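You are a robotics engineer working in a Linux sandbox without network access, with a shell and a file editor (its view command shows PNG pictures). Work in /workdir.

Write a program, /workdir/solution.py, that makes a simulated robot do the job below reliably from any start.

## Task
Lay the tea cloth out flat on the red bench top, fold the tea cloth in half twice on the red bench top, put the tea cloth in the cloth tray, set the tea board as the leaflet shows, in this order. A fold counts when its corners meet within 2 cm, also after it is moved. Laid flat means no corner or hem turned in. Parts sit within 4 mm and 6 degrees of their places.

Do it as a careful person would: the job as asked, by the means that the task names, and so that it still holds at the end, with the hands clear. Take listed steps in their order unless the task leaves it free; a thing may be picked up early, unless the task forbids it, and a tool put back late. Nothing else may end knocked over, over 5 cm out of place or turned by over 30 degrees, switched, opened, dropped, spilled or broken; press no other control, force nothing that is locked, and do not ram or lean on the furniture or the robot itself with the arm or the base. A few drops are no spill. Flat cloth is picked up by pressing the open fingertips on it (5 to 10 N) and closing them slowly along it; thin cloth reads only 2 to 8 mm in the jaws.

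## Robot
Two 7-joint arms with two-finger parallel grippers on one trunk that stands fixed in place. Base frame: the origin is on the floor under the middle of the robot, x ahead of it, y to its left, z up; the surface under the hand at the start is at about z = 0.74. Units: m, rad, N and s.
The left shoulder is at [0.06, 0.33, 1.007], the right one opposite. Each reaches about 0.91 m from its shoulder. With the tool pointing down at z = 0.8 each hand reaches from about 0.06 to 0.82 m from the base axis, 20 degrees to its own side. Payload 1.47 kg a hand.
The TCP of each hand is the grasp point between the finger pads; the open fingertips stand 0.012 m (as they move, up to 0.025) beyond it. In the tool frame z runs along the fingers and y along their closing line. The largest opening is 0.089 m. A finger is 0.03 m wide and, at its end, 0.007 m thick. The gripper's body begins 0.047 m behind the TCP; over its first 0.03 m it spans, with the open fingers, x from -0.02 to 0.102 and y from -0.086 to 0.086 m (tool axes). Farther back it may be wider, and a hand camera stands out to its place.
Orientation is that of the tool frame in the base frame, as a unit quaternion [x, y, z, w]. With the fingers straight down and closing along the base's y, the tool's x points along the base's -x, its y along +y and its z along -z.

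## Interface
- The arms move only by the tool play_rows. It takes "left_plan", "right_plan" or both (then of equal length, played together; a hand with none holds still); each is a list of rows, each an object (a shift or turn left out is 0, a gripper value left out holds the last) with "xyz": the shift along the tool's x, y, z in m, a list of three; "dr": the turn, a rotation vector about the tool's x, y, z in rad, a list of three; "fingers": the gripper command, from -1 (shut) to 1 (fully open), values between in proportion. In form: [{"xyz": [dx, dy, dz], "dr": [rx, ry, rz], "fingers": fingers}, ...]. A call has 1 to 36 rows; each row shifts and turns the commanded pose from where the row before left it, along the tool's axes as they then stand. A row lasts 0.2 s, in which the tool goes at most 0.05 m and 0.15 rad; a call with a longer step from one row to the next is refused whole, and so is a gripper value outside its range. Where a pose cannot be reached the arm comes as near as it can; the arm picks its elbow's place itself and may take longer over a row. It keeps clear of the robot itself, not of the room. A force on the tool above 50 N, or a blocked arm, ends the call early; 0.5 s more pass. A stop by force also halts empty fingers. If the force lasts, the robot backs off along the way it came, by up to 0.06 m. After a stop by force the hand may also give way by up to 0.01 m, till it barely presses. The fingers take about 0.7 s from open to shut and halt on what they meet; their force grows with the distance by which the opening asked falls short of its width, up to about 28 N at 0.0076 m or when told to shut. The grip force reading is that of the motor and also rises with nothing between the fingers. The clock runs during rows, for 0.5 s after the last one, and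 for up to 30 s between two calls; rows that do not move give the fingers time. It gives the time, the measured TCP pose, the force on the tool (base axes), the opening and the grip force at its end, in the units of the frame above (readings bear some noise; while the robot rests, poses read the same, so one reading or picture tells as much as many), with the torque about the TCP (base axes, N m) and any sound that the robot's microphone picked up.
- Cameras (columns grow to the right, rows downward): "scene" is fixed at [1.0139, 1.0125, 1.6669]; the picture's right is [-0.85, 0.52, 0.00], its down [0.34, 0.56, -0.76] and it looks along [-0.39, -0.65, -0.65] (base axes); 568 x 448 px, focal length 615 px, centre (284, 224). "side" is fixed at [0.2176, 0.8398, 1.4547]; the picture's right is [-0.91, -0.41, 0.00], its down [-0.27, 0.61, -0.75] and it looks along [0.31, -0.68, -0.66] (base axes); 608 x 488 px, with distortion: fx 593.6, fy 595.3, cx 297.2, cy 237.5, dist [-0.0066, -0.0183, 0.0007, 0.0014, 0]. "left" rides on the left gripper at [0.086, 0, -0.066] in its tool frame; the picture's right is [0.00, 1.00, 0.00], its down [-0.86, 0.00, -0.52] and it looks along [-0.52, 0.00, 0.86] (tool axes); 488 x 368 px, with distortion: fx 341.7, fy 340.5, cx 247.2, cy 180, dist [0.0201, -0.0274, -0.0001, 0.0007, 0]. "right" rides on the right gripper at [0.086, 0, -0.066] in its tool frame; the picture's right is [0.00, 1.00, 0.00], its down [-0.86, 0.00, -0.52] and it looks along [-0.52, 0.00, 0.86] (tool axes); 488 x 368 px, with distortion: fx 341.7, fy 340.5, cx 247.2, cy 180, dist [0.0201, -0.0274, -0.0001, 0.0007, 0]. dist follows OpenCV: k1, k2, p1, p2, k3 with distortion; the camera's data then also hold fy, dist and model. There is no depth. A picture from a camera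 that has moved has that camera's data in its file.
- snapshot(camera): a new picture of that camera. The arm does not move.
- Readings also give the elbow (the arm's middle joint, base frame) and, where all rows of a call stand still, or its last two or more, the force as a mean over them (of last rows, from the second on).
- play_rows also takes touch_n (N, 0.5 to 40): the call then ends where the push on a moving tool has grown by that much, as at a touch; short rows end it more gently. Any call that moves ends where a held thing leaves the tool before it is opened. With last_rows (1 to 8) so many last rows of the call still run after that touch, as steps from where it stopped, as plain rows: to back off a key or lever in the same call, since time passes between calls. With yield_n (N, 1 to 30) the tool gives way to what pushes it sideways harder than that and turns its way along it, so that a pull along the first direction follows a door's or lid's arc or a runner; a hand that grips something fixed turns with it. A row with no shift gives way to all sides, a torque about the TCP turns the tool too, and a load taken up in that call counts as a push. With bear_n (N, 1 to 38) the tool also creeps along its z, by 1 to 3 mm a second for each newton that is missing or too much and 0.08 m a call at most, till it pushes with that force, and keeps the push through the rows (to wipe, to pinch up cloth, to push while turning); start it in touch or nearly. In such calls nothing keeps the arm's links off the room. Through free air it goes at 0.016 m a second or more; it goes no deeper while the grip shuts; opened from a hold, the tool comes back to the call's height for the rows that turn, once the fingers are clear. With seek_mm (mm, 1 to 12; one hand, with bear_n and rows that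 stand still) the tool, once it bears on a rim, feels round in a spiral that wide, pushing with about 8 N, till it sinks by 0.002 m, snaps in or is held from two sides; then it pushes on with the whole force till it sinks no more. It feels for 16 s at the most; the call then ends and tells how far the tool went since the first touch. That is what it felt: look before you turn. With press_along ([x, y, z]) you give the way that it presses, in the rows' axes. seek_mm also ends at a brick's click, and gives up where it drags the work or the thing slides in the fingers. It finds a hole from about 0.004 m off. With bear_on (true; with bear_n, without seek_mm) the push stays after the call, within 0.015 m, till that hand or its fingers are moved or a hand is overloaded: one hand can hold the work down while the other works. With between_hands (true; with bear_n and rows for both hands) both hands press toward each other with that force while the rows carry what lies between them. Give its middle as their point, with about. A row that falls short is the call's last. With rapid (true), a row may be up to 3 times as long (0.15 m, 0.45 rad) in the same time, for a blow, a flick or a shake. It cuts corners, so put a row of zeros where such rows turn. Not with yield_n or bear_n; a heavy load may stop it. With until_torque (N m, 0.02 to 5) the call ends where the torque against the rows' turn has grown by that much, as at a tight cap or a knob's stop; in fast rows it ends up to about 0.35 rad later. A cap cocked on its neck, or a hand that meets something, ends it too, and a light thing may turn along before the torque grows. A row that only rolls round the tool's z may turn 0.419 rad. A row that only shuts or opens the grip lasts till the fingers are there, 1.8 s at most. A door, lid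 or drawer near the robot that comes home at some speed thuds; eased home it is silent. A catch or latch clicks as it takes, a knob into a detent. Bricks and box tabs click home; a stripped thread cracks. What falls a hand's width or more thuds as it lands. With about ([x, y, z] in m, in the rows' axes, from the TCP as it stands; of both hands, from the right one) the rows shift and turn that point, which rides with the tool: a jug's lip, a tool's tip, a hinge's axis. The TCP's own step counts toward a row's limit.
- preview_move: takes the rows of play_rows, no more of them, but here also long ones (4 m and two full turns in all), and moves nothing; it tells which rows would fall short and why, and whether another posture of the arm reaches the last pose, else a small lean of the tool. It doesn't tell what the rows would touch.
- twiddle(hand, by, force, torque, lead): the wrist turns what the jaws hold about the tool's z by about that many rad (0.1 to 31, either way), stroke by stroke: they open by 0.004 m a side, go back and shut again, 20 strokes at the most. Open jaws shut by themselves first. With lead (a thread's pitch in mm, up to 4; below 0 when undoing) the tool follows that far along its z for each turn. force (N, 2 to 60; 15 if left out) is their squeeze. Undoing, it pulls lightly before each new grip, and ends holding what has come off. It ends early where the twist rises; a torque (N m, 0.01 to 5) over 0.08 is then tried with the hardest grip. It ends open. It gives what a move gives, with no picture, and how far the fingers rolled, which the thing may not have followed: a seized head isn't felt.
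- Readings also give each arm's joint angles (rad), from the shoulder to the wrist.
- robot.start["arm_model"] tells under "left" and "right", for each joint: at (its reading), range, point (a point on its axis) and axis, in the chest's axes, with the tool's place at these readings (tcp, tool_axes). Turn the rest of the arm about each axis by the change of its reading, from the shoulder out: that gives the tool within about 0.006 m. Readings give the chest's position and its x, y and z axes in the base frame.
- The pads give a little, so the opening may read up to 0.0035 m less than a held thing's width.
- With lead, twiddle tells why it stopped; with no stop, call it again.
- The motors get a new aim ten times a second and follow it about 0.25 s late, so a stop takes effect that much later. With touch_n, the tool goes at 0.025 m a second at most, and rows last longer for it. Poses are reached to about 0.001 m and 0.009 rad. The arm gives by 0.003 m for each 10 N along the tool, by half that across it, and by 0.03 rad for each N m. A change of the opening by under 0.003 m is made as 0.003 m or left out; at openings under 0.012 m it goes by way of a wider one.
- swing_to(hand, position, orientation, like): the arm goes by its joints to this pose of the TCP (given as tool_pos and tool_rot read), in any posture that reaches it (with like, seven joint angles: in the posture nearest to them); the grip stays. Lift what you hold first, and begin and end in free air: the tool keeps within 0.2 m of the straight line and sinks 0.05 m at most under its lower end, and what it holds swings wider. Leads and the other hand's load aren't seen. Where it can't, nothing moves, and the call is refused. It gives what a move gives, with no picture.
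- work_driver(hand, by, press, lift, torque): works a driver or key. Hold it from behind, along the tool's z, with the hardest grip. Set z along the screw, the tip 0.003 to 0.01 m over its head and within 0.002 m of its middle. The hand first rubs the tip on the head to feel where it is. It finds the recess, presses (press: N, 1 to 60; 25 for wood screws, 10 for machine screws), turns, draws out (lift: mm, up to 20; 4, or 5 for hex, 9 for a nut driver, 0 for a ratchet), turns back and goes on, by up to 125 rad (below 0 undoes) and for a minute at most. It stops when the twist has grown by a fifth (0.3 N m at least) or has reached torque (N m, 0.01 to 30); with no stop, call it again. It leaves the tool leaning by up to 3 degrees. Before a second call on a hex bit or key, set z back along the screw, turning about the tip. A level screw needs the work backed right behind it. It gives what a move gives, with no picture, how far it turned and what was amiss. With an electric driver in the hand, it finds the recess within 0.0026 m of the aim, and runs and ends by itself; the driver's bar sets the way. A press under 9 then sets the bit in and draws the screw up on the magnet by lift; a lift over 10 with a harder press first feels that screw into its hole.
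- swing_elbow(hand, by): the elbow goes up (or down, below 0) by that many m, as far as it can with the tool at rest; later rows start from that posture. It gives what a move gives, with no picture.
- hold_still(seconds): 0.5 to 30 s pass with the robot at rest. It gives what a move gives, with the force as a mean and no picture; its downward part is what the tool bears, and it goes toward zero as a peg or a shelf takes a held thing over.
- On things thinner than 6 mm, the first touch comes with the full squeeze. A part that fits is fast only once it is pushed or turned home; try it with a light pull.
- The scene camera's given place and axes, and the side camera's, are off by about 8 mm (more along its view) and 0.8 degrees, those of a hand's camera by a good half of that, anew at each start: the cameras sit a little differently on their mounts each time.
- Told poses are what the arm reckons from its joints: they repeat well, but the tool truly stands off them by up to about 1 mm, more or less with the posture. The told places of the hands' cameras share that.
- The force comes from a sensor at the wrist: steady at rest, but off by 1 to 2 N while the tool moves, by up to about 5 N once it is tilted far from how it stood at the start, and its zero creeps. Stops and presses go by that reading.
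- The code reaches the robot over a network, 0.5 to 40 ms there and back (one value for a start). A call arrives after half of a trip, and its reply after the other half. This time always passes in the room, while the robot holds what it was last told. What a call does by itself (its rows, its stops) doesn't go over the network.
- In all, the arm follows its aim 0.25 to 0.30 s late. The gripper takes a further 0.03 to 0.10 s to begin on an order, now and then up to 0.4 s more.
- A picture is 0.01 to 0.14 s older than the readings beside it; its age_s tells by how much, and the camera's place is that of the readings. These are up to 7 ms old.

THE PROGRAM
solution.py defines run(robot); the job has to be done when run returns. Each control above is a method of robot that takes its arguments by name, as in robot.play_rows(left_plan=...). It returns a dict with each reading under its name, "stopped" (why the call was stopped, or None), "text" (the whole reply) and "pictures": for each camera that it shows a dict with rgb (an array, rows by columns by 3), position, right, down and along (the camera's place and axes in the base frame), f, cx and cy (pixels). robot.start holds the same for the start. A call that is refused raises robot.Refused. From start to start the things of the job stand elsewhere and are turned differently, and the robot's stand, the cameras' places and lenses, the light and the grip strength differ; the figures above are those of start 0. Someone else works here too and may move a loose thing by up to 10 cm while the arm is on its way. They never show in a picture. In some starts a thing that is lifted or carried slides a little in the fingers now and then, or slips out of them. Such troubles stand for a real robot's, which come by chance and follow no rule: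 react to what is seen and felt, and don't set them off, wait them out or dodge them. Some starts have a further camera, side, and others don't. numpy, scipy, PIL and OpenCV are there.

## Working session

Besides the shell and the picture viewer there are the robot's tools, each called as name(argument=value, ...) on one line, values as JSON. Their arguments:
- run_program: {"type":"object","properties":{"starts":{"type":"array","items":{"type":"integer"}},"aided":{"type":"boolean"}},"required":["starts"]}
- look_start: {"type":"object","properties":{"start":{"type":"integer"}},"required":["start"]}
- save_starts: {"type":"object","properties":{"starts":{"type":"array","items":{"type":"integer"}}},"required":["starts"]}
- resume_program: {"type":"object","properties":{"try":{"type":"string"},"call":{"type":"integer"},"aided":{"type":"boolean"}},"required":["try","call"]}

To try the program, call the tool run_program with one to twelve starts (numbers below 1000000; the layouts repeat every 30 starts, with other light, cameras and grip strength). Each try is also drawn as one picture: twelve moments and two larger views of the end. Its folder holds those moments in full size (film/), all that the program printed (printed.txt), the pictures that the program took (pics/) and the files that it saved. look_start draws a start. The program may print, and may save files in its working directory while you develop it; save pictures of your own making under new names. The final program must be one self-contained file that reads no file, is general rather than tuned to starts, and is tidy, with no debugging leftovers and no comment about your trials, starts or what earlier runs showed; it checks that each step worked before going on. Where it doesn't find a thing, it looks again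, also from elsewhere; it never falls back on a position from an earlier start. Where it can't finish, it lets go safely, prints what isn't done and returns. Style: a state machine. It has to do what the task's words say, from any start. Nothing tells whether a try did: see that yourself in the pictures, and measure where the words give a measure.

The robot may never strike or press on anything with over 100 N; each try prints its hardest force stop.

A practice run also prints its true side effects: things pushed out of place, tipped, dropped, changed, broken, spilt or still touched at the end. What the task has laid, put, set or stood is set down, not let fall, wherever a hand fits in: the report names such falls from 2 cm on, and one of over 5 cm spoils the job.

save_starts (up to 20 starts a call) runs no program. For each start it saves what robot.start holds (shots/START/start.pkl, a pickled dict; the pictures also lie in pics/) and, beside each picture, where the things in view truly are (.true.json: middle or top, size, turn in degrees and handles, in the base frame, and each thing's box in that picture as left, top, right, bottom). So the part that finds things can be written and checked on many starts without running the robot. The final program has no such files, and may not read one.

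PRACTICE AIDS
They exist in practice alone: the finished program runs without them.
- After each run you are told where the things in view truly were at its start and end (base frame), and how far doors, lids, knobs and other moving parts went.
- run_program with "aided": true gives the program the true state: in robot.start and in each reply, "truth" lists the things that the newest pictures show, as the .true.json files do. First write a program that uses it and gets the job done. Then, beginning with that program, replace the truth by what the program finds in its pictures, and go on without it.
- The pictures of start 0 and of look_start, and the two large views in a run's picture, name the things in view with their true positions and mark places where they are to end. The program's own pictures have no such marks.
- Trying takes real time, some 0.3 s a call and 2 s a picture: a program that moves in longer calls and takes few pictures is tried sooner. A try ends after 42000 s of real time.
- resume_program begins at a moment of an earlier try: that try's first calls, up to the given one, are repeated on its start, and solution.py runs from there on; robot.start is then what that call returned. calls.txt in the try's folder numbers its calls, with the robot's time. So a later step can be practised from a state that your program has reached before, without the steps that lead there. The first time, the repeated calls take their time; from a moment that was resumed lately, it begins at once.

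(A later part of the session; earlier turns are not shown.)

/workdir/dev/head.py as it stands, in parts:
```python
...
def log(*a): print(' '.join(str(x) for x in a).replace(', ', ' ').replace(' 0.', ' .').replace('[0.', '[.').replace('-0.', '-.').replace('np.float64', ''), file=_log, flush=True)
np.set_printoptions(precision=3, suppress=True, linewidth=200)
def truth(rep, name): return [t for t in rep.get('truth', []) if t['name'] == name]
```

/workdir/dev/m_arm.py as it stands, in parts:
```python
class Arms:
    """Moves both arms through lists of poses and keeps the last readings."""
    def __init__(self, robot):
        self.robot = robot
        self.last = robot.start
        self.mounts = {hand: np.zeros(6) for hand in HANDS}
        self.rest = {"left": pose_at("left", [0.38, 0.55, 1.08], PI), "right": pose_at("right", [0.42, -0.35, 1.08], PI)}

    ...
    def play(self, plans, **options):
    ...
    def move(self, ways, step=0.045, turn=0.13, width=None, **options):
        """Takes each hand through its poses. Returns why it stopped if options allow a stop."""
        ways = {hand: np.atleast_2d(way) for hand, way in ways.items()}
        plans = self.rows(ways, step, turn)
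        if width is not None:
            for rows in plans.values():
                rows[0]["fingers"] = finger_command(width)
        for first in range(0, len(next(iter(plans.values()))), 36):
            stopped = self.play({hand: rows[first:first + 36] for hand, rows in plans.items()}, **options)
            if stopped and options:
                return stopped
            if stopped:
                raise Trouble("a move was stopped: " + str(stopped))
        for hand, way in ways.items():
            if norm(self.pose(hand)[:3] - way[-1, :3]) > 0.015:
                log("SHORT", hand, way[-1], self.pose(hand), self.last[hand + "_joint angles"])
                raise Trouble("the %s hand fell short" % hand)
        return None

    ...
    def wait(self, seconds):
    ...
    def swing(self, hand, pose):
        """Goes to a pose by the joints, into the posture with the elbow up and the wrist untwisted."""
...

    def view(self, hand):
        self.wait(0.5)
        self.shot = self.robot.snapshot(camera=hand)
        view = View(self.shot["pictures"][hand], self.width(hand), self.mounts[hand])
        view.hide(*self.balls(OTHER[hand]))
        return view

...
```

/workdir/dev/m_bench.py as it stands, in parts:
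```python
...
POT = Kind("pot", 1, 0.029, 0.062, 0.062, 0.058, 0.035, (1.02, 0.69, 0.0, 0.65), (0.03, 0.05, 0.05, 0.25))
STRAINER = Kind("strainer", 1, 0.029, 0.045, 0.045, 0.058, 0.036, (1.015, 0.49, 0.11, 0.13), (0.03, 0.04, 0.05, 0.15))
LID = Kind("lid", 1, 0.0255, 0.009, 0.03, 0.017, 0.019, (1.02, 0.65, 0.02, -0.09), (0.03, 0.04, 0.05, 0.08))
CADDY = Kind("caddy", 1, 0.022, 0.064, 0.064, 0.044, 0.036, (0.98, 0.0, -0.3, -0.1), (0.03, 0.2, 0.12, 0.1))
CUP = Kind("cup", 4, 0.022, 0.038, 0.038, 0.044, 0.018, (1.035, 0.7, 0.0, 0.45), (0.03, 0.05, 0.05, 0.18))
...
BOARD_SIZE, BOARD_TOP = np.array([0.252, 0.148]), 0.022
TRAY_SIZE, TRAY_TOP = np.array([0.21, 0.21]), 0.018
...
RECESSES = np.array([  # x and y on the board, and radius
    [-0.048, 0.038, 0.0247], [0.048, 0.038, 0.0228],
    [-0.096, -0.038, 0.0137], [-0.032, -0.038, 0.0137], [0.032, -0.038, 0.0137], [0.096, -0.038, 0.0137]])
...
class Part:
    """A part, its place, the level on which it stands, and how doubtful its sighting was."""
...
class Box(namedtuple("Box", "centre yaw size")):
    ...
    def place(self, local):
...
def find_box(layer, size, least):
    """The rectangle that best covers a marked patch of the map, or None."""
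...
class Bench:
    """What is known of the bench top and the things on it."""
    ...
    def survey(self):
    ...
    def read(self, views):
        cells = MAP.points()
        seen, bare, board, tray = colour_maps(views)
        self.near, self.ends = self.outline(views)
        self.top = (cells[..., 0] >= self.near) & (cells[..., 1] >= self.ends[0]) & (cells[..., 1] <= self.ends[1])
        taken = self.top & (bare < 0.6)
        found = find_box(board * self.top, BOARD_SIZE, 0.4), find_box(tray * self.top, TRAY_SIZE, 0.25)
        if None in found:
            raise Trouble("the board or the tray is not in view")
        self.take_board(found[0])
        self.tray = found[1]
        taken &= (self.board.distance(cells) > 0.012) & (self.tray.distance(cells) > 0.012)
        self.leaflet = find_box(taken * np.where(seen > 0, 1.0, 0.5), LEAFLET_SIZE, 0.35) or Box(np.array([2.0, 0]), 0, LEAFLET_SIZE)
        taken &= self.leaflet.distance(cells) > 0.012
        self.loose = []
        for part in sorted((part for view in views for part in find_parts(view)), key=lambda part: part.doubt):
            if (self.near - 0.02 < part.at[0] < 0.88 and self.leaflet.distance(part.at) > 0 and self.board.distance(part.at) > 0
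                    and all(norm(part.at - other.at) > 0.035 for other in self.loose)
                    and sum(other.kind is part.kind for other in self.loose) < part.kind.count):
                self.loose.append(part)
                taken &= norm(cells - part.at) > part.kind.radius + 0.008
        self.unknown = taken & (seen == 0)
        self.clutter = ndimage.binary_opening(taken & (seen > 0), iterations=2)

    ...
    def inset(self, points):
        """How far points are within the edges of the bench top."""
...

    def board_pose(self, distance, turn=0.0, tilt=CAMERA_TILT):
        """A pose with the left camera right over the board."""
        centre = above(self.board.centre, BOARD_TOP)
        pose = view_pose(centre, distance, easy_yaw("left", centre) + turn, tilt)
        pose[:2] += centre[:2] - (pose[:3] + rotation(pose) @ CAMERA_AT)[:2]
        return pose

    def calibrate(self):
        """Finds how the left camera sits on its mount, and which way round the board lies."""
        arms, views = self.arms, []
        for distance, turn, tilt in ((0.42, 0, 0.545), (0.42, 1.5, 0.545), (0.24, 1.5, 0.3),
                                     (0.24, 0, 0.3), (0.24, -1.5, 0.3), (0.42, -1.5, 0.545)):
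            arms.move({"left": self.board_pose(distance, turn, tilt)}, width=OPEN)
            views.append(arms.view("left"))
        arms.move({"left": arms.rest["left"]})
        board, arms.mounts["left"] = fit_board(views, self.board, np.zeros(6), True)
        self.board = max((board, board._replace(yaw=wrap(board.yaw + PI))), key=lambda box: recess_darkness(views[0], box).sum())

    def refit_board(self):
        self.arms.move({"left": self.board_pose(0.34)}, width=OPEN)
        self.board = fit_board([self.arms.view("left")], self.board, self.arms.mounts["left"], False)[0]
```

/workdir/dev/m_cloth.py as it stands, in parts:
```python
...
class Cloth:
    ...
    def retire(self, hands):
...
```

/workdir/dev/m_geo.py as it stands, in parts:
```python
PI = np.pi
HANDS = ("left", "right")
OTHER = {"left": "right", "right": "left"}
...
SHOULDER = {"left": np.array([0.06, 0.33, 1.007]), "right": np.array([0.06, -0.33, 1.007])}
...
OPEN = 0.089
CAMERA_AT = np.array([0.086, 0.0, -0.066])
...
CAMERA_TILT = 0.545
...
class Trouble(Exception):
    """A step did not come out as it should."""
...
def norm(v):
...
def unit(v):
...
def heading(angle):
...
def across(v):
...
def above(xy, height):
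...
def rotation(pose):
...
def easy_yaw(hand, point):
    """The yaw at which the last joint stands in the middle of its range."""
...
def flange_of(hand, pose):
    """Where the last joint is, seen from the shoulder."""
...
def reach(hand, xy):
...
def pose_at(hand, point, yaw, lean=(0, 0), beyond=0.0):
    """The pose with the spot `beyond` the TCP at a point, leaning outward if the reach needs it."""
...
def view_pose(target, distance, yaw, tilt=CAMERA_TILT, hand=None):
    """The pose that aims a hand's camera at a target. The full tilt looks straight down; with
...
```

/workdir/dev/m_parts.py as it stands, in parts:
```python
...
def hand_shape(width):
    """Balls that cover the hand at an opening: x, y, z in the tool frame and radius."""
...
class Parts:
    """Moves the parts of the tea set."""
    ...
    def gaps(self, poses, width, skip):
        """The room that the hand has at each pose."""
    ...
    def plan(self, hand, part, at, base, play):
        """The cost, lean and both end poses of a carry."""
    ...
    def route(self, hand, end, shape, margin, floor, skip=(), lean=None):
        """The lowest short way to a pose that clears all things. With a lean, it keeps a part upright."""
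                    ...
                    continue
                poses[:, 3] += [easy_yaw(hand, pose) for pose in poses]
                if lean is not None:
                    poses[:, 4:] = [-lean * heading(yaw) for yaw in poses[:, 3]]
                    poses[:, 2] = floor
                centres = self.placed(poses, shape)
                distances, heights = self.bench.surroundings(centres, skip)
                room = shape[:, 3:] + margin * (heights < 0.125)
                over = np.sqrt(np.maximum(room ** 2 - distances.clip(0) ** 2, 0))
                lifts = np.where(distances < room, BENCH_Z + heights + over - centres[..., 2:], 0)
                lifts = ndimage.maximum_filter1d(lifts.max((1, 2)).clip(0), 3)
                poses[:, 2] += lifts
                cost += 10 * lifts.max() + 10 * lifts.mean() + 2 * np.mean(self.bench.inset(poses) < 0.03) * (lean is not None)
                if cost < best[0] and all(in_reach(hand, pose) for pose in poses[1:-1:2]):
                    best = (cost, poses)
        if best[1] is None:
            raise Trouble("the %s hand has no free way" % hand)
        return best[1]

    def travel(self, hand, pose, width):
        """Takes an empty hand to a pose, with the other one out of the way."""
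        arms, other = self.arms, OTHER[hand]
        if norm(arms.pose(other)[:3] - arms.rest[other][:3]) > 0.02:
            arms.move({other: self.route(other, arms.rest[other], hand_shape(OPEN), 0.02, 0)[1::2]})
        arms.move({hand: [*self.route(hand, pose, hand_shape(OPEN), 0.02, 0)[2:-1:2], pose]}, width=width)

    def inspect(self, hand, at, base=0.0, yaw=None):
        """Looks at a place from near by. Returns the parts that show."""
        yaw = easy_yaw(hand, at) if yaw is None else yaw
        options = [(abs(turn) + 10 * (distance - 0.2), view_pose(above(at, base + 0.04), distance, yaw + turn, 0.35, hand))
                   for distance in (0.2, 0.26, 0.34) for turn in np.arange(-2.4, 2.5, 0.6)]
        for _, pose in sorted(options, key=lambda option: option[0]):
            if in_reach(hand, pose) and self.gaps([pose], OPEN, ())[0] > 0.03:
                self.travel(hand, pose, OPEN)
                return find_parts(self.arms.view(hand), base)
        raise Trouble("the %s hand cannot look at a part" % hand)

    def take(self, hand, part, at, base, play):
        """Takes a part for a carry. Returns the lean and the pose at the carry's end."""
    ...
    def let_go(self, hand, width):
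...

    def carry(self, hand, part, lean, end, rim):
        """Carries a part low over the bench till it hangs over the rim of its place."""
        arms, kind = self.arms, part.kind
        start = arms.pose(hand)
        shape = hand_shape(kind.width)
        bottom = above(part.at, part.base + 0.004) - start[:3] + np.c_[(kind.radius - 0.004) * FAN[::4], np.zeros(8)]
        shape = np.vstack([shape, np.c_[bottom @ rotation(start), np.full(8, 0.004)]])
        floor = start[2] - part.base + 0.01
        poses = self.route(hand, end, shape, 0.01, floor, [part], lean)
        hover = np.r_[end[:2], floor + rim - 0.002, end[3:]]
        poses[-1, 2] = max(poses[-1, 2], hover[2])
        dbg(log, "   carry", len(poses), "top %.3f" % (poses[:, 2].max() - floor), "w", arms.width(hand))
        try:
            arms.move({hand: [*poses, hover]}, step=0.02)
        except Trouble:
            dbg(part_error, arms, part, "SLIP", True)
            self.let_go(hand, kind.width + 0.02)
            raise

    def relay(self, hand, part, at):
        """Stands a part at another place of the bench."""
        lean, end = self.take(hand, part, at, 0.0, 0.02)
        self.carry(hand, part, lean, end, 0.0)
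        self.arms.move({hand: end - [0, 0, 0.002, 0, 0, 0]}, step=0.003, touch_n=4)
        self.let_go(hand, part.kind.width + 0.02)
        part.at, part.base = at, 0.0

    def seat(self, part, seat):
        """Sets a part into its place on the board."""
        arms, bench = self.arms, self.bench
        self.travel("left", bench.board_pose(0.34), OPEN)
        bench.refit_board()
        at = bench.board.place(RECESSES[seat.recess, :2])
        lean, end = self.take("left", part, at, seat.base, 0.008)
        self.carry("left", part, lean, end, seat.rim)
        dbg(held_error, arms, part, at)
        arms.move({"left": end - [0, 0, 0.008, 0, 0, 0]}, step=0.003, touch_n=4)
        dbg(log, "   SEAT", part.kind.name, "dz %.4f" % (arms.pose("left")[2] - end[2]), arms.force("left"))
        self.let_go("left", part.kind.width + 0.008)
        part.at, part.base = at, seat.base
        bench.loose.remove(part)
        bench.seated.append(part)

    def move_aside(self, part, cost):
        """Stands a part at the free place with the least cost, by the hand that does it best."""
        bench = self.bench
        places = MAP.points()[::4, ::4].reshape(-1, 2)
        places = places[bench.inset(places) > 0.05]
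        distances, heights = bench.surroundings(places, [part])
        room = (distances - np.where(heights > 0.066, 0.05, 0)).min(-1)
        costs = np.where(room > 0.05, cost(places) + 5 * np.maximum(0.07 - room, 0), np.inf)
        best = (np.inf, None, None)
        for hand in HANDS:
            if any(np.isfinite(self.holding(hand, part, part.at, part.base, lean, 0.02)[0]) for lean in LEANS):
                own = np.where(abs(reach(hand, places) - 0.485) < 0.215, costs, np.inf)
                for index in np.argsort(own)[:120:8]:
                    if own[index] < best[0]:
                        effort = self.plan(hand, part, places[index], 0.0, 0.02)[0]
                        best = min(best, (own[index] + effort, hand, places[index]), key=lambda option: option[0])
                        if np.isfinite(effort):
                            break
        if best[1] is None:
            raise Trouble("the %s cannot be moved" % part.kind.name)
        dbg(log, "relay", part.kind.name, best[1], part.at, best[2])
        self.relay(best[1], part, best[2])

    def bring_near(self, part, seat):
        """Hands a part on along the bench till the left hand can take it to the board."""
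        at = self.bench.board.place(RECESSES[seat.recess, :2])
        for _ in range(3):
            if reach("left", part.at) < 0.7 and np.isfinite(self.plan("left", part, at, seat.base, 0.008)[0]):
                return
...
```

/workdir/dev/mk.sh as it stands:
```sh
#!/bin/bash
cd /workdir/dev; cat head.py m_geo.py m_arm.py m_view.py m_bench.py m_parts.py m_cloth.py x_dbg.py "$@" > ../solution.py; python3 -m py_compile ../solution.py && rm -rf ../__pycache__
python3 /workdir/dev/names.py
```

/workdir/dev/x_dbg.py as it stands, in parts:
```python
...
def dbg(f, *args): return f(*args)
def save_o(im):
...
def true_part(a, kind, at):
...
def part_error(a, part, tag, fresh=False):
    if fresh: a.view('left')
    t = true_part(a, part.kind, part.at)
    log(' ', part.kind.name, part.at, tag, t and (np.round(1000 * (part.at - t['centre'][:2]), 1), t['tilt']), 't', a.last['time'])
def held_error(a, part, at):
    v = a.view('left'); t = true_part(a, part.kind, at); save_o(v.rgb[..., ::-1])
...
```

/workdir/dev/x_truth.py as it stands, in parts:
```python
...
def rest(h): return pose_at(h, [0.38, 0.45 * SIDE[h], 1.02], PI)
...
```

```bash
cd /workdir
python3 - <<'E'
s=open('dev/m_arm.py').read()
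s=s.replace('''        ways = {hand: np.atleast_2d(way) for hand, way in ways.items()}
''','''        ways = {hand: np.atleast_2d(way) for hand, way in ways.items()}
        if step <= 0.005:
            self.wait(0.5)
''')
s=s.replace('''    def view(self, hand):''','''    def straighten(self, hand):
        """Brings back an elbow that has wandered aside. The hand has to be at rest."""
        elbow = np.array(self.last[hand + "_elbow"]) - SHOULDER[hand]
        if abs(elbow[:2] @ across(unit(flange_of(hand, self.pose(hand))[:2]))) > 0.1 or elbow[2] < 0.2:
            dbg(log, "straighten", hand, elbow)
            self.move({hand: HOME[hand]})
            self.swing(hand, HOME[hand])
            self.move({hand: self.rest[hand]})

    def view(self, hand):''')
s=s.replace('''{"left": pose_at("left", [0.38, 0.55, 1.08], PI), "right": pose_at("right", [0.42, -0.35, 1.08], PI)}''','''{"left": pose_at("left", [0.42, 0.58, 1.08], PI), "right": pose_at("right", [0.42, -0.35, 1.08], PI)}''')
s='''HOME = {"left": np.array([0.44, 0.45, 1.1, PI, 0, 0]), "right": np.array([0.44, -0.27, 1.1, PI, 0, 0])}


'''+s
open('dev/m_arm.py','w').write(s)

s=open('dev/m_bench.py').read()
s=s.replace('0.045, 0.058, 0.036,','0.045, 0.058, 0.037,')
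s=s.replace('''        found = find_box(board * self.top, BOARD_SIZE, 0.4), find_box(tray * self.top, TRAY_SIZE, 0.25)
''','''        found = find_box(board * self.top, BOARD_SIZE, 0.25), find_box(tray * self.top, TRAY_SIZE, 0.25) or self.tray
''')
s=s.replace('''    def board_pose(self, distance, turn=0.0, tilt=CAMERA_TILT):
        """A pose with the left camera right over the board."""
        centre = above(self.board.centre, BOARD_TOP)
        pose = view_pose(centre, distance, easy_yaw("left", centre) + turn, tilt)
        pose[:2] += centre[:2] - (pose[:3] + rotation(pose) @ CAMERA_AT)[:2]
        return pose
''','''    def board_pose(self, height, turn=0.0, tilt=0.28):
        """A pose with the left camera over the board, so that it sees none of its sides."""
        yaw = easy_yaw("left", self.board.centre) + turn
        pose = np.r_[0, 0, 0, yaw, -tilt * heading(yaw)]
        pose[:3] = above(self.board.centre - 0.05 * heading(yaw), BOARD_TOP + height) - rotation(pose) @ CAMERA_AT
        return pose
''')
s=s.replace('''((0.42, 0, 0.545), (0.42, 1.5, 0.545), (0.24, 1.5, 0.3),
                                     (0.24, 0, 0.3), (0.24, -1.5, 0.3), (0.42, -1.5, 0.545)):
            arms.move({"left": self.board_pose(distance, turn, tilt)}''','''((0.4, 0, 0.3), (0.4, 1.5, 0.4), (0.22, 1.5, 0.2), (0.22, 0, 0.2), (0.22, -1.5, 0.2), (0.4, -1.5, 0.4)):
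            arms.move({"left": self.board_pose(height, turn, tilt)}''').replace('for distance, turn, tilt in','for height, turn, tilt in')
s=s.replace('''        self.arms.move({"left": self.board_pose(0.34)}, width=OPEN)
        self.board = fit''','''        self.board = fit''')
open('dev/m_bench.py','w').write(s)

s=open('dev/m_parts.py').read()
s=s[s.index('LEANS = '):]
s='''# The place of a part on the board: its recess, the level of its foot, and that of the rim it passes.
Seat = namedtuple("Seat", "kind recess base rim")
SEATS = (Seat(POT, 0, 0.012, BOARD_TOP), Seat(STRAINER, 0, 0.0375, 0.074), Seat(LID, 0, 0.07, 0.0825),
         Seat(CADDY, 1, 0.012, BOARD_TOP), *(Seat(CUP, recess, 0.012, BOARD_TOP) for recess in (2, 3, 4, 5)))
'''+s
s=s.replace('''                cost += 10 * lifts.max() + 10 * lifts.mean() + 2 * np.mean(self.bench.inset(poses) < 0.03) * (lean is not None)
''','''                cost += 10 * lifts.max() + 10 * lifts.mean() + 10 * np.maximum(0.33 - reach(hand, poses), 0).mean()
                cost += 2 * np.mean(self.bench.inset(poses) < 0.03) * (lean is not None)
''')
old=s[s.index('    def travel'):s.index('    def inspect')]
s=s.replace(old,'''    def retire(self, hand):
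        arms = self.arms
        if norm(arms.pose(hand)[:3] - arms.rest[hand][:3]) > 0.03:
            arms.move({hand: [*self.route(hand, arms.rest[hand], hand_shape(OPEN), 0.02, 0)[2:-1:2], arms.rest[hand]]})
        arms.straighten(hand)

    def travel(self, hand, pose, width):
        """Takes an empty hand to a pose, with the other one out of the way."""
        self.retire(OTHER[hand])
        self.arms.move({hand: [*self.route(hand, pose, hand_shape(OPEN), 0.02, 0)[2:-1:2], pose]}, width=width)

''')
s=s.replace('''        self.arms.move({hand: end - [0, 0, 0.002, 0, 0, 0]}, step=0.003, touch_n=4)
''','''        self.arms.move({hand: end - [0, 0, 0.003, 0, 0, 0]}, step=0.003, touch_n=4)
''')
old=s[s.index('    def seat('):s.index('    def move_aside')]
s=s.replace(old,'''    def seat(self, part, seat):
        """Sets a part into its place on the board, or else stands it back where it was."""
        arms, bench = self.arms, self.bench
        self.retire("left")
        self.travel("left", bench.board_pose(0.36), OPEN)
        bench.refit_board()
        at = bench.board.place(RECESSES[seat.recess, :2])
        lean, end = self.take("left", part, at, seat.base, 0.008)
        start = arms.pose("left")
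        self.carry("left", part, lean, end, seat.rim)
        dbg(held_error, arms, part, at)
        hover = np.r_[end[:2], arms.pose("left")[2] - 0.002, end[3:]]
        arms.move({"left": [hover, end - [0, 0, 0.003, 0, 0, 0]]}, step=0.003, touch_n=4)
        dbg(log, "   SEAT", part.kind.name, "dz %.4f" % (arms.pose("left")[2] - end[2]), (arms.pose("left")[:2] - end[:2]) * 1000)
        if arms.pose("left")[2] > end[2] + 0.003:
            down = rotation(end).T @ [0, 0, -1]
            arms.play({"left": [{}] * 3}, bear_n=8, seek_mm=4, press_along=down.tolist())
            dbg(log, "   SEEK dz %.4f" % (arms.pose("left")[2] - end[2]), (arms.pose("left")[:2] - end[:2]) * 1000, arms.last["text"][:200].replace("\\n", " "))
        if arms.pose("left")[2] > end[2] + 0.003:
            arms.move({"left": hover}, step=0.01, rapid=False)
            self.carry("left", Part(part.kind, at, hover[2] - end[2] + seat.base), lean, start, 0.0, [part])
            self.put_down("left", part, start)
            raise Trouble("the %s does not go into its place" % part.kind.name)
        self.let_go("left", part.kind.width + 0.008)
        part.at, part.base = at, seat.base
        bench.loose.remove(part)
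        bench.seated.append(part)

''')
s=s.replace('def carry(self, hand, part, lean, end, rim):','def carry(self, hand, part, lean, end, rim, skip=()):').replace('floor, [part], lean)','floor, [part, *skip], lean)')
old=s[s.index('    def relay('):s.index('    def seat(')]
s=s.replace(old,'''    def put_down(self, hand, part, pose):
        self.arms.move({hand: pose - [0, 0, 0.003, 0, 0, 0]}, step=0.003, touch_n=4)
        self.let_go(hand, part.kind.width + 0.02)

    def relay(self, hand, part, at):
        """Stands a part at another place of the bench."""
        lean, end = self.take(hand, part, at, 0.0, 0.02)
        self.carry(hand, part, lean, end, 0.0)
        self.put_down(hand, part, end)
        part.at, part.base = at, 0.0

''')
s=s.replace('if reach("left", part.at) < 0.7 and','if 0.28 < reach("left", part.at) < 0.7 and')
s=s.replace('''                        effort = self.plan(hand, part, places[index], 0.0, 0.02)[0]
''','''                        effort = self.plan(hand, part, places[index], 0.0, 0.02)[0] + 20 * max(0.3 - reach(hand, part.at), 0)
''')
open('dev/m_parts.py','w').write(s)
s=open('dev/x_dbg.py').read()
s=s.replace('''    if fresh: a.view('left')
''','''    if fresh: save_o(a.view('left' if a.pose('left')[2] < 1 else 'right').rgb[..., ::-1])
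''').replace('''t = true_part(a, part.kind, part.at)
''','''t = true_part(a, part.kind, part.at)
    if not fresh and (not t or norm(part.at - t['centre'][:2]) < 0.002): return
''').replace("t['tilt']), 't'","t['tilt'], t['foot_top_z']), 't'")
open('dev/x_dbg.py','w').write(s)
E
cat > dev/e29.py <<'E'
def go(robot):
    a = Arms(robot); b = Bench(a); P = Parts(a, b)
    for h in HANDS: a.swing(h, HOME[h])
    b.survey(); b.calibrate(); log('mount', a.mounts['left'] * 1000, len(b.loose), 't', a.last['time'])
    for seat in SEATS:
        for k in range(3):
            parts = sorted([p for p in b.loose if p.kind is seat.kind], key=lambda p: -p.at[1])
            if not parts: log('none', seat.kind.name); break
            try: P.bring_near(parts[-(k % 2)], seat); P.seat(parts[-(k % 2)], seat); break
            except Trouble as e:
                log('TROUBLE', e, a.pose('left')[:3], a.pose('right')[:3], 'call?', a.last['time'])
                for h in HANDS: P.retire(h)
                b.survey(); log('  loose', [(p.kind.name, p.at) for p in b.loose if p.kind is seat.kind])
        else: break
    P.travel('left', b.board_pose(0.36), OPEN); v = a.view('left'); save_o(v.rgb[..., ::-1]); pickle.dump((v.__dict__, tuple(b.board)), open('end.pkl', 'wb'))
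    for p in b.seated:
        t = true_part(a, p.kind, p.at); log('END', p.kind.name, t and (np.round(1000 * (t['centre'][:2] - p.at), 1), t['tilt'], t['foot_top_z']))
    log('t', a.last['time'])
E
dev/mk.sh e29.py; python3 dev/mock2.py 135 | tail -22
```

```text
   carry 46 top .022 w .043
   SEAT caddy dz -.0030 [. .]
relay cup right [.183 .15 ] [.24 .04]
   carry 12 top .000 w .043
   carry 41 top .076 w .043
   SEAT cup dz -.0030 [. .]
   carry 38 top .078 w .043
   SEAT cup dz -.0030 [. .]
   carry 36 top .023 w .043
   SEAT cup dz -.0030 [. .]
   carry 48 top .022 w .043
   SEAT cup dz -.0030 [. .]
END pot None
END strainer None
END lid None
END caddy None
END cup None
END cup None
END cup None
END cup None
t 266.6
135 calls 140 time 266.6 cpu 10.434379816055298
```

```bash
cd /workdir; python3 - <<'E'
s=open('dev/m_parts.py').read()
s=s.replace('''                over = np.sqrt(np.maximum(room ** 2 - distances.clip(0) ** 2, 0))
''','''                over = (shape[:, 3:] + max(margin, 0.01)) * np.sqrt(np.maximum(1 - (distances.clip(0) / room) ** 2, 0))
''')
s=s.replace('''        poses = self.route(hand, end, shape, 0.01, floor,''','''        margin = np.clip(self.gaps([start, end], kind.width, [part, *skip]).min() - 0.004, 0.002, 0.01)
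        poses = self.route(hand, end, shape, margin, floor,''')
s=s.replace("cost += 10 * lifts.max() + 10 * lifts.mean() + 10 * np.maximum(0.33 - reach(hand, poses), 0).mean()","cost += 15 * lifts.max() + 15 * lifts.mean() + 5 * np.maximum(0.33 - reach(hand, poses), 0).mean()")
open('dev/m_parts.py','w').write(s)
E
dev/mk.sh e29.py; python3 dev/mock2.py 135 | grep carry
```

```text
   carry 37 top .022 w .056999999999999995
   carry 45 top .074 w .056999999999999995
   carry 45 top .083 w .016000000000000004
   carry 46 top .022 w .043
   carry 12 top .000 w .043
   carry 41 top .076 w .043
   carry 38 top .060 w .043
   carry 36 top .022 w .043
   carry 48 top .022 w .043
```

```bash
cd /workdir; sed -i 's|dbg(log, "   carry", len(poses), "top %.3f" % (poses\[:, 2\].max() - floor), "w", arms.width(hand))|dbg(log, "   carry", len(poses), "top %.3f" % (poses[:, 2].max() - floor), "w", arms.width(hand), "lean", lean, "gap %.3f" % margin, poses[np.argmax(poses[:, 2])][:4], end[:4])|' dev/m_parts.py; dev/mk.sh e29.py; python3 dev/mock2.py 135 | grep carry | tail -4
```

```text
   carry 41 top .076 w .043 lean 0 gap .003 [.298 .437 .867 3.285] [.239 .607 .793 3.74 ]
   carry 38 top .060 w .043 lean 0 gap .003 [.519 .098 .851 2.273] [.244 .544 .793 4.   ]
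   carry 36 top .022 w .043 lean -.15 gap .002 [.311 .364 .813 4.016] [.25  .481 .793 4.809]
   carry 48 top .022 w .043 lean -.15 gap .002 [.301 .371 .813 3.494] [.256 .417 .793 3.756]
```

run_program(starts=[135,123,153,154,160,167,172,176], aided=true)

```text
start 135: the program ran to its end; ended at 417 s after 215 calls; force stops 0; side effects: none; picture: runs/074_start135/film.png
truly, at the start (base frame, m): tea cloth middle [0.482, 0.211, 0.76], its own corners [[0.463, 0.308, 0.743], [0.443, 0.218, 0.741], [0.44, 0.113, 0.741], [0.557, 0.185, 0.741]], 19% lying open; red bench top top [0.575, 0.23, 0.74], turned -90.0 degrees; tray top [0.516, 0.551, 0.745], turned -94.0 degrees; tea board middle [0.288, 0.514, 0.751], turned -85.0 degrees; brewing pot middle [0.24, 0.064, 0.771], turned -74.0 degrees; leaf caddy middle [0.359, -0.163, 0.772], turned 44.0 degrees; tasting cup middle [0.189, 0.148, 0.759], turned -170.0 degrees; tasting cup middle [0.319, 0.001, 0.759], turned -114.0 degrees; tasting cup middle [0.448, -0.217, 0.759], turned -163.0 degrees; tasting cup middle [0.52, 0.097, 0.759], turned 98.0 degrees; tea strainer middle [0.223, -0.05, 0.762], turned 58.0 degrees; pot lid middle [0.441, -0.048, 0.755], turned 89.0 degrees; leaflet middle [0.716, 0.172, 0.873], turned -85.0 degrees; cloth tray middle [0.516, 0.551, 0.749], turned -94.0 degrees
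truly, at the end (base frame, m): tea cloth middle [0.482, 0.211, 0.76], its own corners [[0.463, 0.308, 0.743], [0.443, 0.218, 0.741], [0.44, 0.113, 0.741], [0.557, 0.185, 0.741]], 19% lying open; red bench top top [0.575, 0.23, 0.74], turned -90.0 degrees; tray top [0.516, 0.551, 0.745], turned -94.0 degrees; tea board middle [0.281, 0.511, 0.751], turned -85.0 degrees; brewing pot middle [0.314, 0.563, 0.783], turned 19.0 degrees; leaf caddy middle [0.323, 0.468, 0.784], turned 130.0 degrees; tasting cup middle [0.233, 0.604, 0.771], turned -119.0 degrees; tasting cup middle [0.245, 0.475, 0.771], turned 33.0 degrees; tasting cup middle [0.253, 0.412, 0.771], turned -168.0 degrees; tasting cup middle [0.24, 0.539, 0.771], turned -151.0 degrees; tea strainer middle [0.315, 0.564, 0.8], turned 145.0 degrees; pot lid middle [0.316, 0.564, 0.825], turned 177.0 degrees; cloth tray middle [0.516, 0.551, 0.749], turned -94.0 degrees

start 123: the program ran to its end; ended at 784 s after 407 calls; force stops 0; side effects: none; picture: runs/074_start123/film.png
truly, at the start (base frame, m): tea cloth middle [0.581, 0.277, 0.766], its own corners [[0.568, 0.375, 0.744], [0.535, 0.293, 0.751], [0.517, 0.187, 0.741], [0.652, 0.271, 0.741]], 21% lying open; red bench top top [0.675, 0.28, 0.74], turned -90.0 degrees; tray top [0.723, 0.614, 0.745], turned -78.0 degrees; tea board middle [0.407, 0.604, 0.751], turned -90.0 degrees; brewing pot middle [0.487, 0.114, 0.771], turned -87.0 degrees; leaf caddy middle [0.696, -0.099, 0.772], turned -10.0 degrees; tasting cup middle [0.35, -0.161, 0.759], turned -19.0 degrees; tasting cup middle [0.388, -0.045, 0.759], turned 15.0 degrees; tasting cup middle [0.557, -0.007, 0.759], turned 154.0 degrees; tasting cup middle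 [0.513, -0.114, 0.759], turned -148.0 degrees; tea strainer middle [0.603, -0.194, 0.762], turned 83.0 degrees; pot lid middle [0.392, 0.145, 0.755], turned -109.0 degrees; leaflet middle [0.752, 0.214, 0.873], turned -91.0 degrees
truly, at the end (base frame, m): tea cloth middle [0.581, 0.277, 0.766], its own corners [[0.568, 0.375, 0.744], [0.535, 0.293, 0.751], [0.517, 0.187, 0.741], [0.652, 0.271, 0.741]], 21% lying open; red bench top top [0.675, 0.28, 0.74], turned -90.0 degrees; tray top [0.723, 0.614, 0.745], turned -78.0 degrees; tea board middle [0.398, 0.591, 0.751], turned -92.0 degrees; brewing pot middle [0.438, 0.638, 0.783], turned -12.0 degrees; leaf caddy middle [0.434, 0.541, 0.784], turned 66.0 degrees; tasting cup middle [0.355, 0.496, 0.771], turned 76.0 degrees; tasting cup middle [0.361, 0.624, 0.771], turned 109.0 degrees; tasting cup middle [0.365, 0.688, 0.771], turned -145.0 degrees; tasting cup middle [0.358, 0.56, 0.771], turned -66.0 degrees; tea strainer middle [0.439, 0.637, 0.8], turned 154.0 degrees; pot lid middle [0.439, 0.638, 0.825], turned -44.0 degrees; cloth tray middle [0.723, 0.614, 0.749], turned -78.0 degrees

start 153: the program ran to its end; ended at 446 s after 231 calls; force stops 0; side effects: none; picture: runs/074_start153/film.png
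truly, at the start (base frame, m): tea cloth middle [0.581, 0.277, 0.766], its own corners [[0.568, 0.375, 0.744], [0.535, 0.293, 0.751], [0.517, 0.187, 0.741], [0.652, 0.271, 0.741]], 21% lying open; red bench top top [0.675, 0.28, 0.74], turned -90.0 degrees; tray top [0.723, 0.614, 0.745], turned -78.0 degrees; tea board middle [0.407, 0.604, 0.751], turned -90.0 degrees; brewing pot middle [0.487, 0.114, 0.771], turned -87.0 degrees; leaf caddy middle [0.696, -0.099, 0.772], turned -10.0 degrees; tasting cup middle [0.35, -0.161, 0.759], turned -19.0 degrees; tasting cup middle [0.388, -0.045, 0.759], turned 15.0 degrees; tasting cup middle [0.557, -0.007, 0.759], turned 154.0 degrees; tasting cup middle [0.513, -0.114, 0.759], turned -148.0 degrees; tea strainer middle [0.603, -0.194, 0.762], turned 83.0 degrees; pot lid middle [0.392, 0.145, 0.755], turned -109.0 degrees; leaflet middle [0.752, 0.214, 0.873], turned -91.0 degrees; cloth tray middle [0.723, 0.614, 0.749], turned -78.0 degrees
truly, at the end (base frame, m): tea cloth middle [0.581, 0.277, 0.766], its own corners [[0.568, 0.375, 0.744], [0.535, 0.293, 0.751], [0.517, 0.187, 0.741], [0.652, 0.271, 0.741]], 21% lying open; red bench top top [0.675, 0.28, 0.74], turned -90.0 degrees; tray top [0.723, 0.614, 0.745], turned -78.0 degrees; tea board middle [0.407, 0.604, 0.751], turned -90.0 degrees; brewing pot middle [0.445, 0.651, 0.783], turned -19.0 degrees; leaf caddy middle [0.445, 0.557, 0.784], turned 70.0 degrees; tasting cup middle [0.367, 0.508, 0.771], turned 81.0 degrees; tasting cup middle [0.37, 0.637, 0.771], turned 108.0 degrees; tasting cup middle [0.369, 0.701, 0.771], turned -145.0 degrees; tasting cup middle [0.369, 0.572, 0.771], turned -44.0 degrees; tea strainer middle [0.445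, 0.652, 0.8], turned -162.0 degrees; pot lid middle [0.446, 0.653, 0.825], turned -37.0 degrees; cloth tray middle [0.723, 0.614, 0.749], turned -78.0 degrees

start 154: the program ran to its end; ended at 661 s after 350 calls; force stops 0; side effects: none; picture: runs/074_start154/film.png
truly, at the start (base frame, m): tea cloth middle [0.512, -0.081, 0.756], its own corners [[0.51, 0.021, 0.741], [0.454, -0.047, 0.744], [0.437, -0.14, 0.741], [0.605, -0.126, 0.741]], 27% lying open; red bench top top [0.625, -0.07, 0.74], turned -90.0 degrees; tray top [0.699, 0.259, 0.745], turned -92.0 degrees; tea board middle [0.334, 0.207, 0.751], turned 79.0 degrees; brewing pot middle [0.441, -0.252, 0.771], turned -2.0 degrees; leaf caddy middle [0.265, -0.307, 0.772], turned -83.0 degrees; tasting cup middle [0.608, -0.369, 0.759], turned 133.0 degrees; tasting cup middle [0.276, -0.528, 0.759], turned 102.0 degrees; tasting cup middle [0.648, -0.234, 0.759], turned 61.0 degrees; tasting cup middle [0.465, -0.417, 0.759], turned -126.0 degrees; tea strainer middle [0.348, -0.268, 0.762], turned -31.0 degrees; pot lid middle [0.578, -0.532, 0.755], turned 126.0 degrees; cloth tray middle [0.699, 0.259, 0.749], turned -92.0 degrees; leaflet middle [0.866, -0.175, 0.873], turned -81.0 degrees
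truly, at the end (base frame, m): tea cloth middle [0.512, -0.081, 0.756], its own corners [[0.51, 0.021, 0.741], [0.454, -0.047, 0.744], [0.437, -0.14, 0.741], [0.605, -0.126, 0.741]], 27% lying open; red bench top top [0.625, -0.07, 0.74], turned -90.0 degrees; tray top [0.699, 0.259, 0.745], turned -92.0 degrees; tea board middle [0.334, 0.213, 0.751], turned 77.0 degrees; brewing pot middle [0.288, 0.175, 0.783], turned 42.0 degrees; leaf caddy middle [0.309, 0.268, 0.784], turned 67.0 degrees; tasting cup middle [0.364, 0.174, 0.771], turned -108.0 degrees; tasting cup middle [0.393, 0.299, 0.771], turned -98.0 degrees; tasting cup middle [0.35, 0.11, 0.771], turned 98.0 degrees; tasting cup middle [0.378, 0.236, 0.771], turned -94.0 degrees; tea strainer middle [0.287, 0.175, 0.8], turned -40.0 degrees; pot lid middle [0.288, 0.175, 0.825], turned -163.0 degrees

start 160: the program ran to its end; ended at 481 s after 230 calls; force stops 0; side effects: none; picture: runs/074_start160/film.png
truly, at the start (base frame, m): tea cloth middle [0.414, 0.09, 0.759], its own corners [[0.393, 0.176, 0.748], [0.357, 0.097, 0.75], [0.357, 0.002, 0.741], [0.526, 0.127, 0.741]], 28% lying open; red bench top top [0.625, 0.13, 0.74], turned -90.0 degrees; tray top [0.687, 0.433, 0.745], turned -117.0 degrees; tea board middle [0.349, 0.358, 0.751], turned 84.0 degrees; brewing pot middle [0.559, -0.043, 0.771], turned 21.0 degrees; leaf caddy middle [0.449, -0.247, 0.772], turned 27.0 degrees; tasting cup middle [0.304, -0.073, 0.759], turned -35.0 degrees; tasting cup middle [0.412, -0.327, 0.759], turned -89.0 degrees; tasting cup middle [0.562, -0.313, 0.759], turned 28.0 degrees; tasting cup middle [0.398, -0.127, 0.759], turned -48.0 degrees; tea strainer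 middle [0.551, -0.151, 0.762], turned -20.0 degrees; pot lid middle [0.399, -0.043, 0.755], turned -143.0 degrees; cloth tray middle [0.687, 0.433, 0.749], turned -117.0 degrees
truly, at the end (base frame, m): tea cloth middle [0.414, 0.09, 0.759], its own corners [[0.393, 0.176, 0.748], [0.357, 0.097, 0.75], [0.357, 0.002, 0.741], [0.526, 0.127, 0.741]], 28% lying open; red bench top top [0.625, 0.13, 0.74], turned -90.0 degrees; tray top [0.687, 0.433, 0.745], turned -117.0 degrees; tea board middle [0.347, 0.36, 0.751], turned 82.0 degrees; brewing pot middle [0.304, 0.317, 0.783], turned 52.0 degrees; leaf caddy middle [0.315, 0.414, 0.784], turned 99.0 degrees; tasting cup middle [0.371, 0.261, 0.771], turned 12.0 degrees; tasting cup middle [0.397, 0.451, 0.771], turned 25.0 degrees; tasting cup middle [0.388, 0.388, 0.771], turned 140.0 degrees; tasting cup middle [0.38, 0.324, 0.771], turned 49.0 degrees; tea strainer middle [0.305, 0.318, 0.8], turned 10.0 degrees; pot lid middle [0.306, 0.318, 0.825], turned -57.0 degrees

start 167: the program ran to its end; ended at 609 s after 328 calls; force stops 0; side effects: none; picture: runs/074_start167/film.png
truly, at the start (base frame, m): tea cloth middle [0.639, -0.038, 0.757], its own corners [[0.628, 0.06, 0.744], [0.582, -0.018, 0.741], [0.562, -0.111, 0.741], [0.726, -0.059, 0.742]], 25% lying open; red bench top top [0.725, 0.03, 0.74], turned -90.0 degrees; tray top [0.741, 0.363, 0.745], turned -68.0 degrees; tea board middle [0.452, 0.388, 0.751], turned -84.0 degrees; brewing pot middle [0.426, -0.268, 0.771], turned -46.0 degrees; leaf caddy middle [0.632, -0.284, 0.772], turned -25.0 degrees; tasting cup middle [0.408, 0.042, 0.759], turned -174.0 degrees; tasting cup middle [0.751, -0.375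, 0.759], turned 174.0 degrees; tasting cup middle [0.415, -0.125, 0.759], turned 65.0 degrees; tasting cup middle [0.552, -0.166, 0.759], turned 52.0 degrees; tea strainer middle [0.56, -0.495, 0.762], turned -150.0 degrees; pot lid middle [0.383, -0.402, 0.755], turned -79.0 degrees
truly, at the end (base frame, m): tea cloth middle [0.639, -0.038, 0.757], its own corners [[0.628, 0.06, 0.744], [0.582, -0.018, 0.741], [0.562, -0.111, 0.741], [0.726, -0.059, 0.742]], 25% lying open; red bench top top [0.725, 0.03, 0.74], turned -90.0 degrees; tray top [0.741, 0.363, 0.745], turned -68.0 degrees; tea board middle [0.453, 0.382, 0.751], turned -82.0 degrees; brewing pot middle [0.484, 0.434, 0.783], turned 27.0 degrees; leaf caddy middle [0.497, 0.339, 0.784], turned 45.0 degrees; tasting cup middle [0.402, 0.472, 0.771], turned -111.0 degrees; tasting cup middle [0.428, 0.281, 0.771], turned -150.0 degrees; tasting cup middle [0.41, 0.409, 0.771], turned 165.0 degrees; tasting cup middle [0.42, 0.344, 0.771], turned 157.0 degrees; tea strainer middle [0.484, 0.433, 0.8], turned -34.0 degrees; pot lid middle [0.485, 0.434, 0.825], turned 30.0 degrees; cloth tray middle [0.741, 0.363, 0.749], turned -68.0 degrees

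start 172: the program ran to its end; ended at 498 s after 277 calls; force stops 0; side effects: none; picture: runs/074_start172/film.png
truly, at the start (base frame, m): tea cloth middle [0.526, 0.188, 0.759], its own corners [[0.487, 0.269, 0.749], [0.472, 0.179, 0.741], [0.472, 0.111, 0.741], [0.598, 0.196, 0.743]], 24% lying open; red bench top top [0.675, 0.18, 0.74], turned -90.0 degrees; tray top [0.673, 0.527, 0.745], turned -121.0 degrees; tea board middle [0.397, 0.424, 0.751], turned -87.0 degrees; brewing pot middle [0.343, -0.074, 0.771], turned -16.0 degrees; leaf caddy middle [0.457, 0.013, 0.772], turned -32.0 degrees; tasting cup middle [0.677, -0.129, 0.759], turned -165.0 degrees; tasting cup middle [0.517, -0.233, 0.759], turned 42.0 degrees; tasting cup middle [0.376, -0.219, 0.759], turned -94.0 degrees; tasting cup middle [0.385, -0.331, 0.759], turned 144.0 degrees; tea strainer middle [0.639, 0.046, 0.762], turned -26.0 degrees; pot lid middle [0.337, 0.123, 0.755], turned 146.0 degrees; cloth tray middle [0.673, 0.527, 0.749], turned -121.0 degrees
truly, at the end (base frame, m): tea cloth middle [0.526, 0.188, 0.759], its own corners [[0.487, 0.269, 0.749], [0.472, 0.179, 0.741], [0.472, 0.111, 0.741], [0.598, 0.196, 0.743]], 24% lying open; red bench top top [0.675, 0.18, 0.74], turned -90.0 degrees; tray top [0.673, 0.527, 0.745], turned -121.0 degrees; tea board middle [0.397, 0.424, 0.751], turned -87.0 degrees; brewing pot middle [0.432, 0.474, 0.783], turned 61.0 degrees; leaf caddy middle [0.437, 0.377, 0.784], turned 14.0 degrees; tasting cup middle [0.355, 0.518, 0.771], turned -77.0 degrees; tasting cup middle [0.36, 0.389, 0.771], turned 62.0 degrees; tasting cup middle [0.357, 0.453, 0.771], turned 11.0 degrees; tasting cup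 middle [0.363, 0.326, 0.771], turned -178.0 degrees; tea strainer middle [0.433, 0.474, 0.8], turned 24.0 degrees; pot lid middle [0.432, 0.473, 0.825], turned -150.0 degrees; cloth tray middle [0.673, 0.527, 0.749], turned -121.0 degrees

start 176: the program ran to its end; ended at 532 s after 300 calls; force stops 0; side effects: none; picture: runs/074_start176/film.png
truly, at the start (base frame, m): tea cloth middle [0.506, 0.021, 0.76], its own corners [[0.474, 0.107, 0.746], [0.467, 0.01, 0.741], [0.492, -0.084, 0.741], [0.573, 0.053, 0.741]], 19% lying open; red bench top top [0.675, -0.02, 0.74], turned -90.0 degrees; tray top [0.704, 0.314, 0.745], turned -92.0 degrees; tea board middle [0.396, 0.25, 0.751], turned -81.0 degrees; brewing pot middle [0.436, -0.248, 0.771], turned 36.0 degrees; leaf caddy middle [0.429, -0.158, 0.772], turned 171.0 degrees; tasting cup middle [0.565, -0.183, 0.759], turned 76.0 degrees; tasting cup middle [0.345, -0.409, 0.759], turned 12.0 degrees; tasting cup middle [0.568, -0.253, 0.759], turned 91.0 degrees; tasting cup middle [0.327, -0.133, 0.759], turned 22.0 degrees; tea strainer middle [0.648, -0.229, 0.762], turned 40.0 degrees; pot lid middle [0.525, -0.391, 0.755], turned -57.0 degrees
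truly, at the end (base frame, m): tea cloth middle [0.506, 0.021, 0.76], its own corners [[0.474, 0.107, 0.746], [0.467, 0.01, 0.741], [0.492, -0.084, 0.741], [0.573, 0.053, 0.741]], 19% lying open; red bench top top [0.675, -0.02, 0.74], turned -90.0 degrees; tray top [0.704, 0.314, 0.745], turned -92.0 degrees; tea board middle [0.396, 0.25, 0.751], turned -81.0 degrees; brewing pot middle [0.425, 0.304, 0.783], turned 85.0 degrees; leaf caddy middle [0.441, 0.21, 0.784], turned -162.0 degrees; tasting cup middle [0.353, 0.276, 0.771], turned 144.0 degrees; tasting cup middle [0.375, 0.149, 0.771], turned 73.0 degrees; tasting cup middle [0.365, 0.212, 0.771], turned 119.0 degrees; tasting cup middle [0.343, 0.339, 0.771], turned 83.0 degrees; tea strainer middle [0.424, 0.304, 0.8], turned 86.0 degrees; pot lid middle [0.416, 0.251, 0.777], turned 36.0 degrees; cloth tray middle [0.704, 0.314, 0.749], turned -92.0 degrees
```

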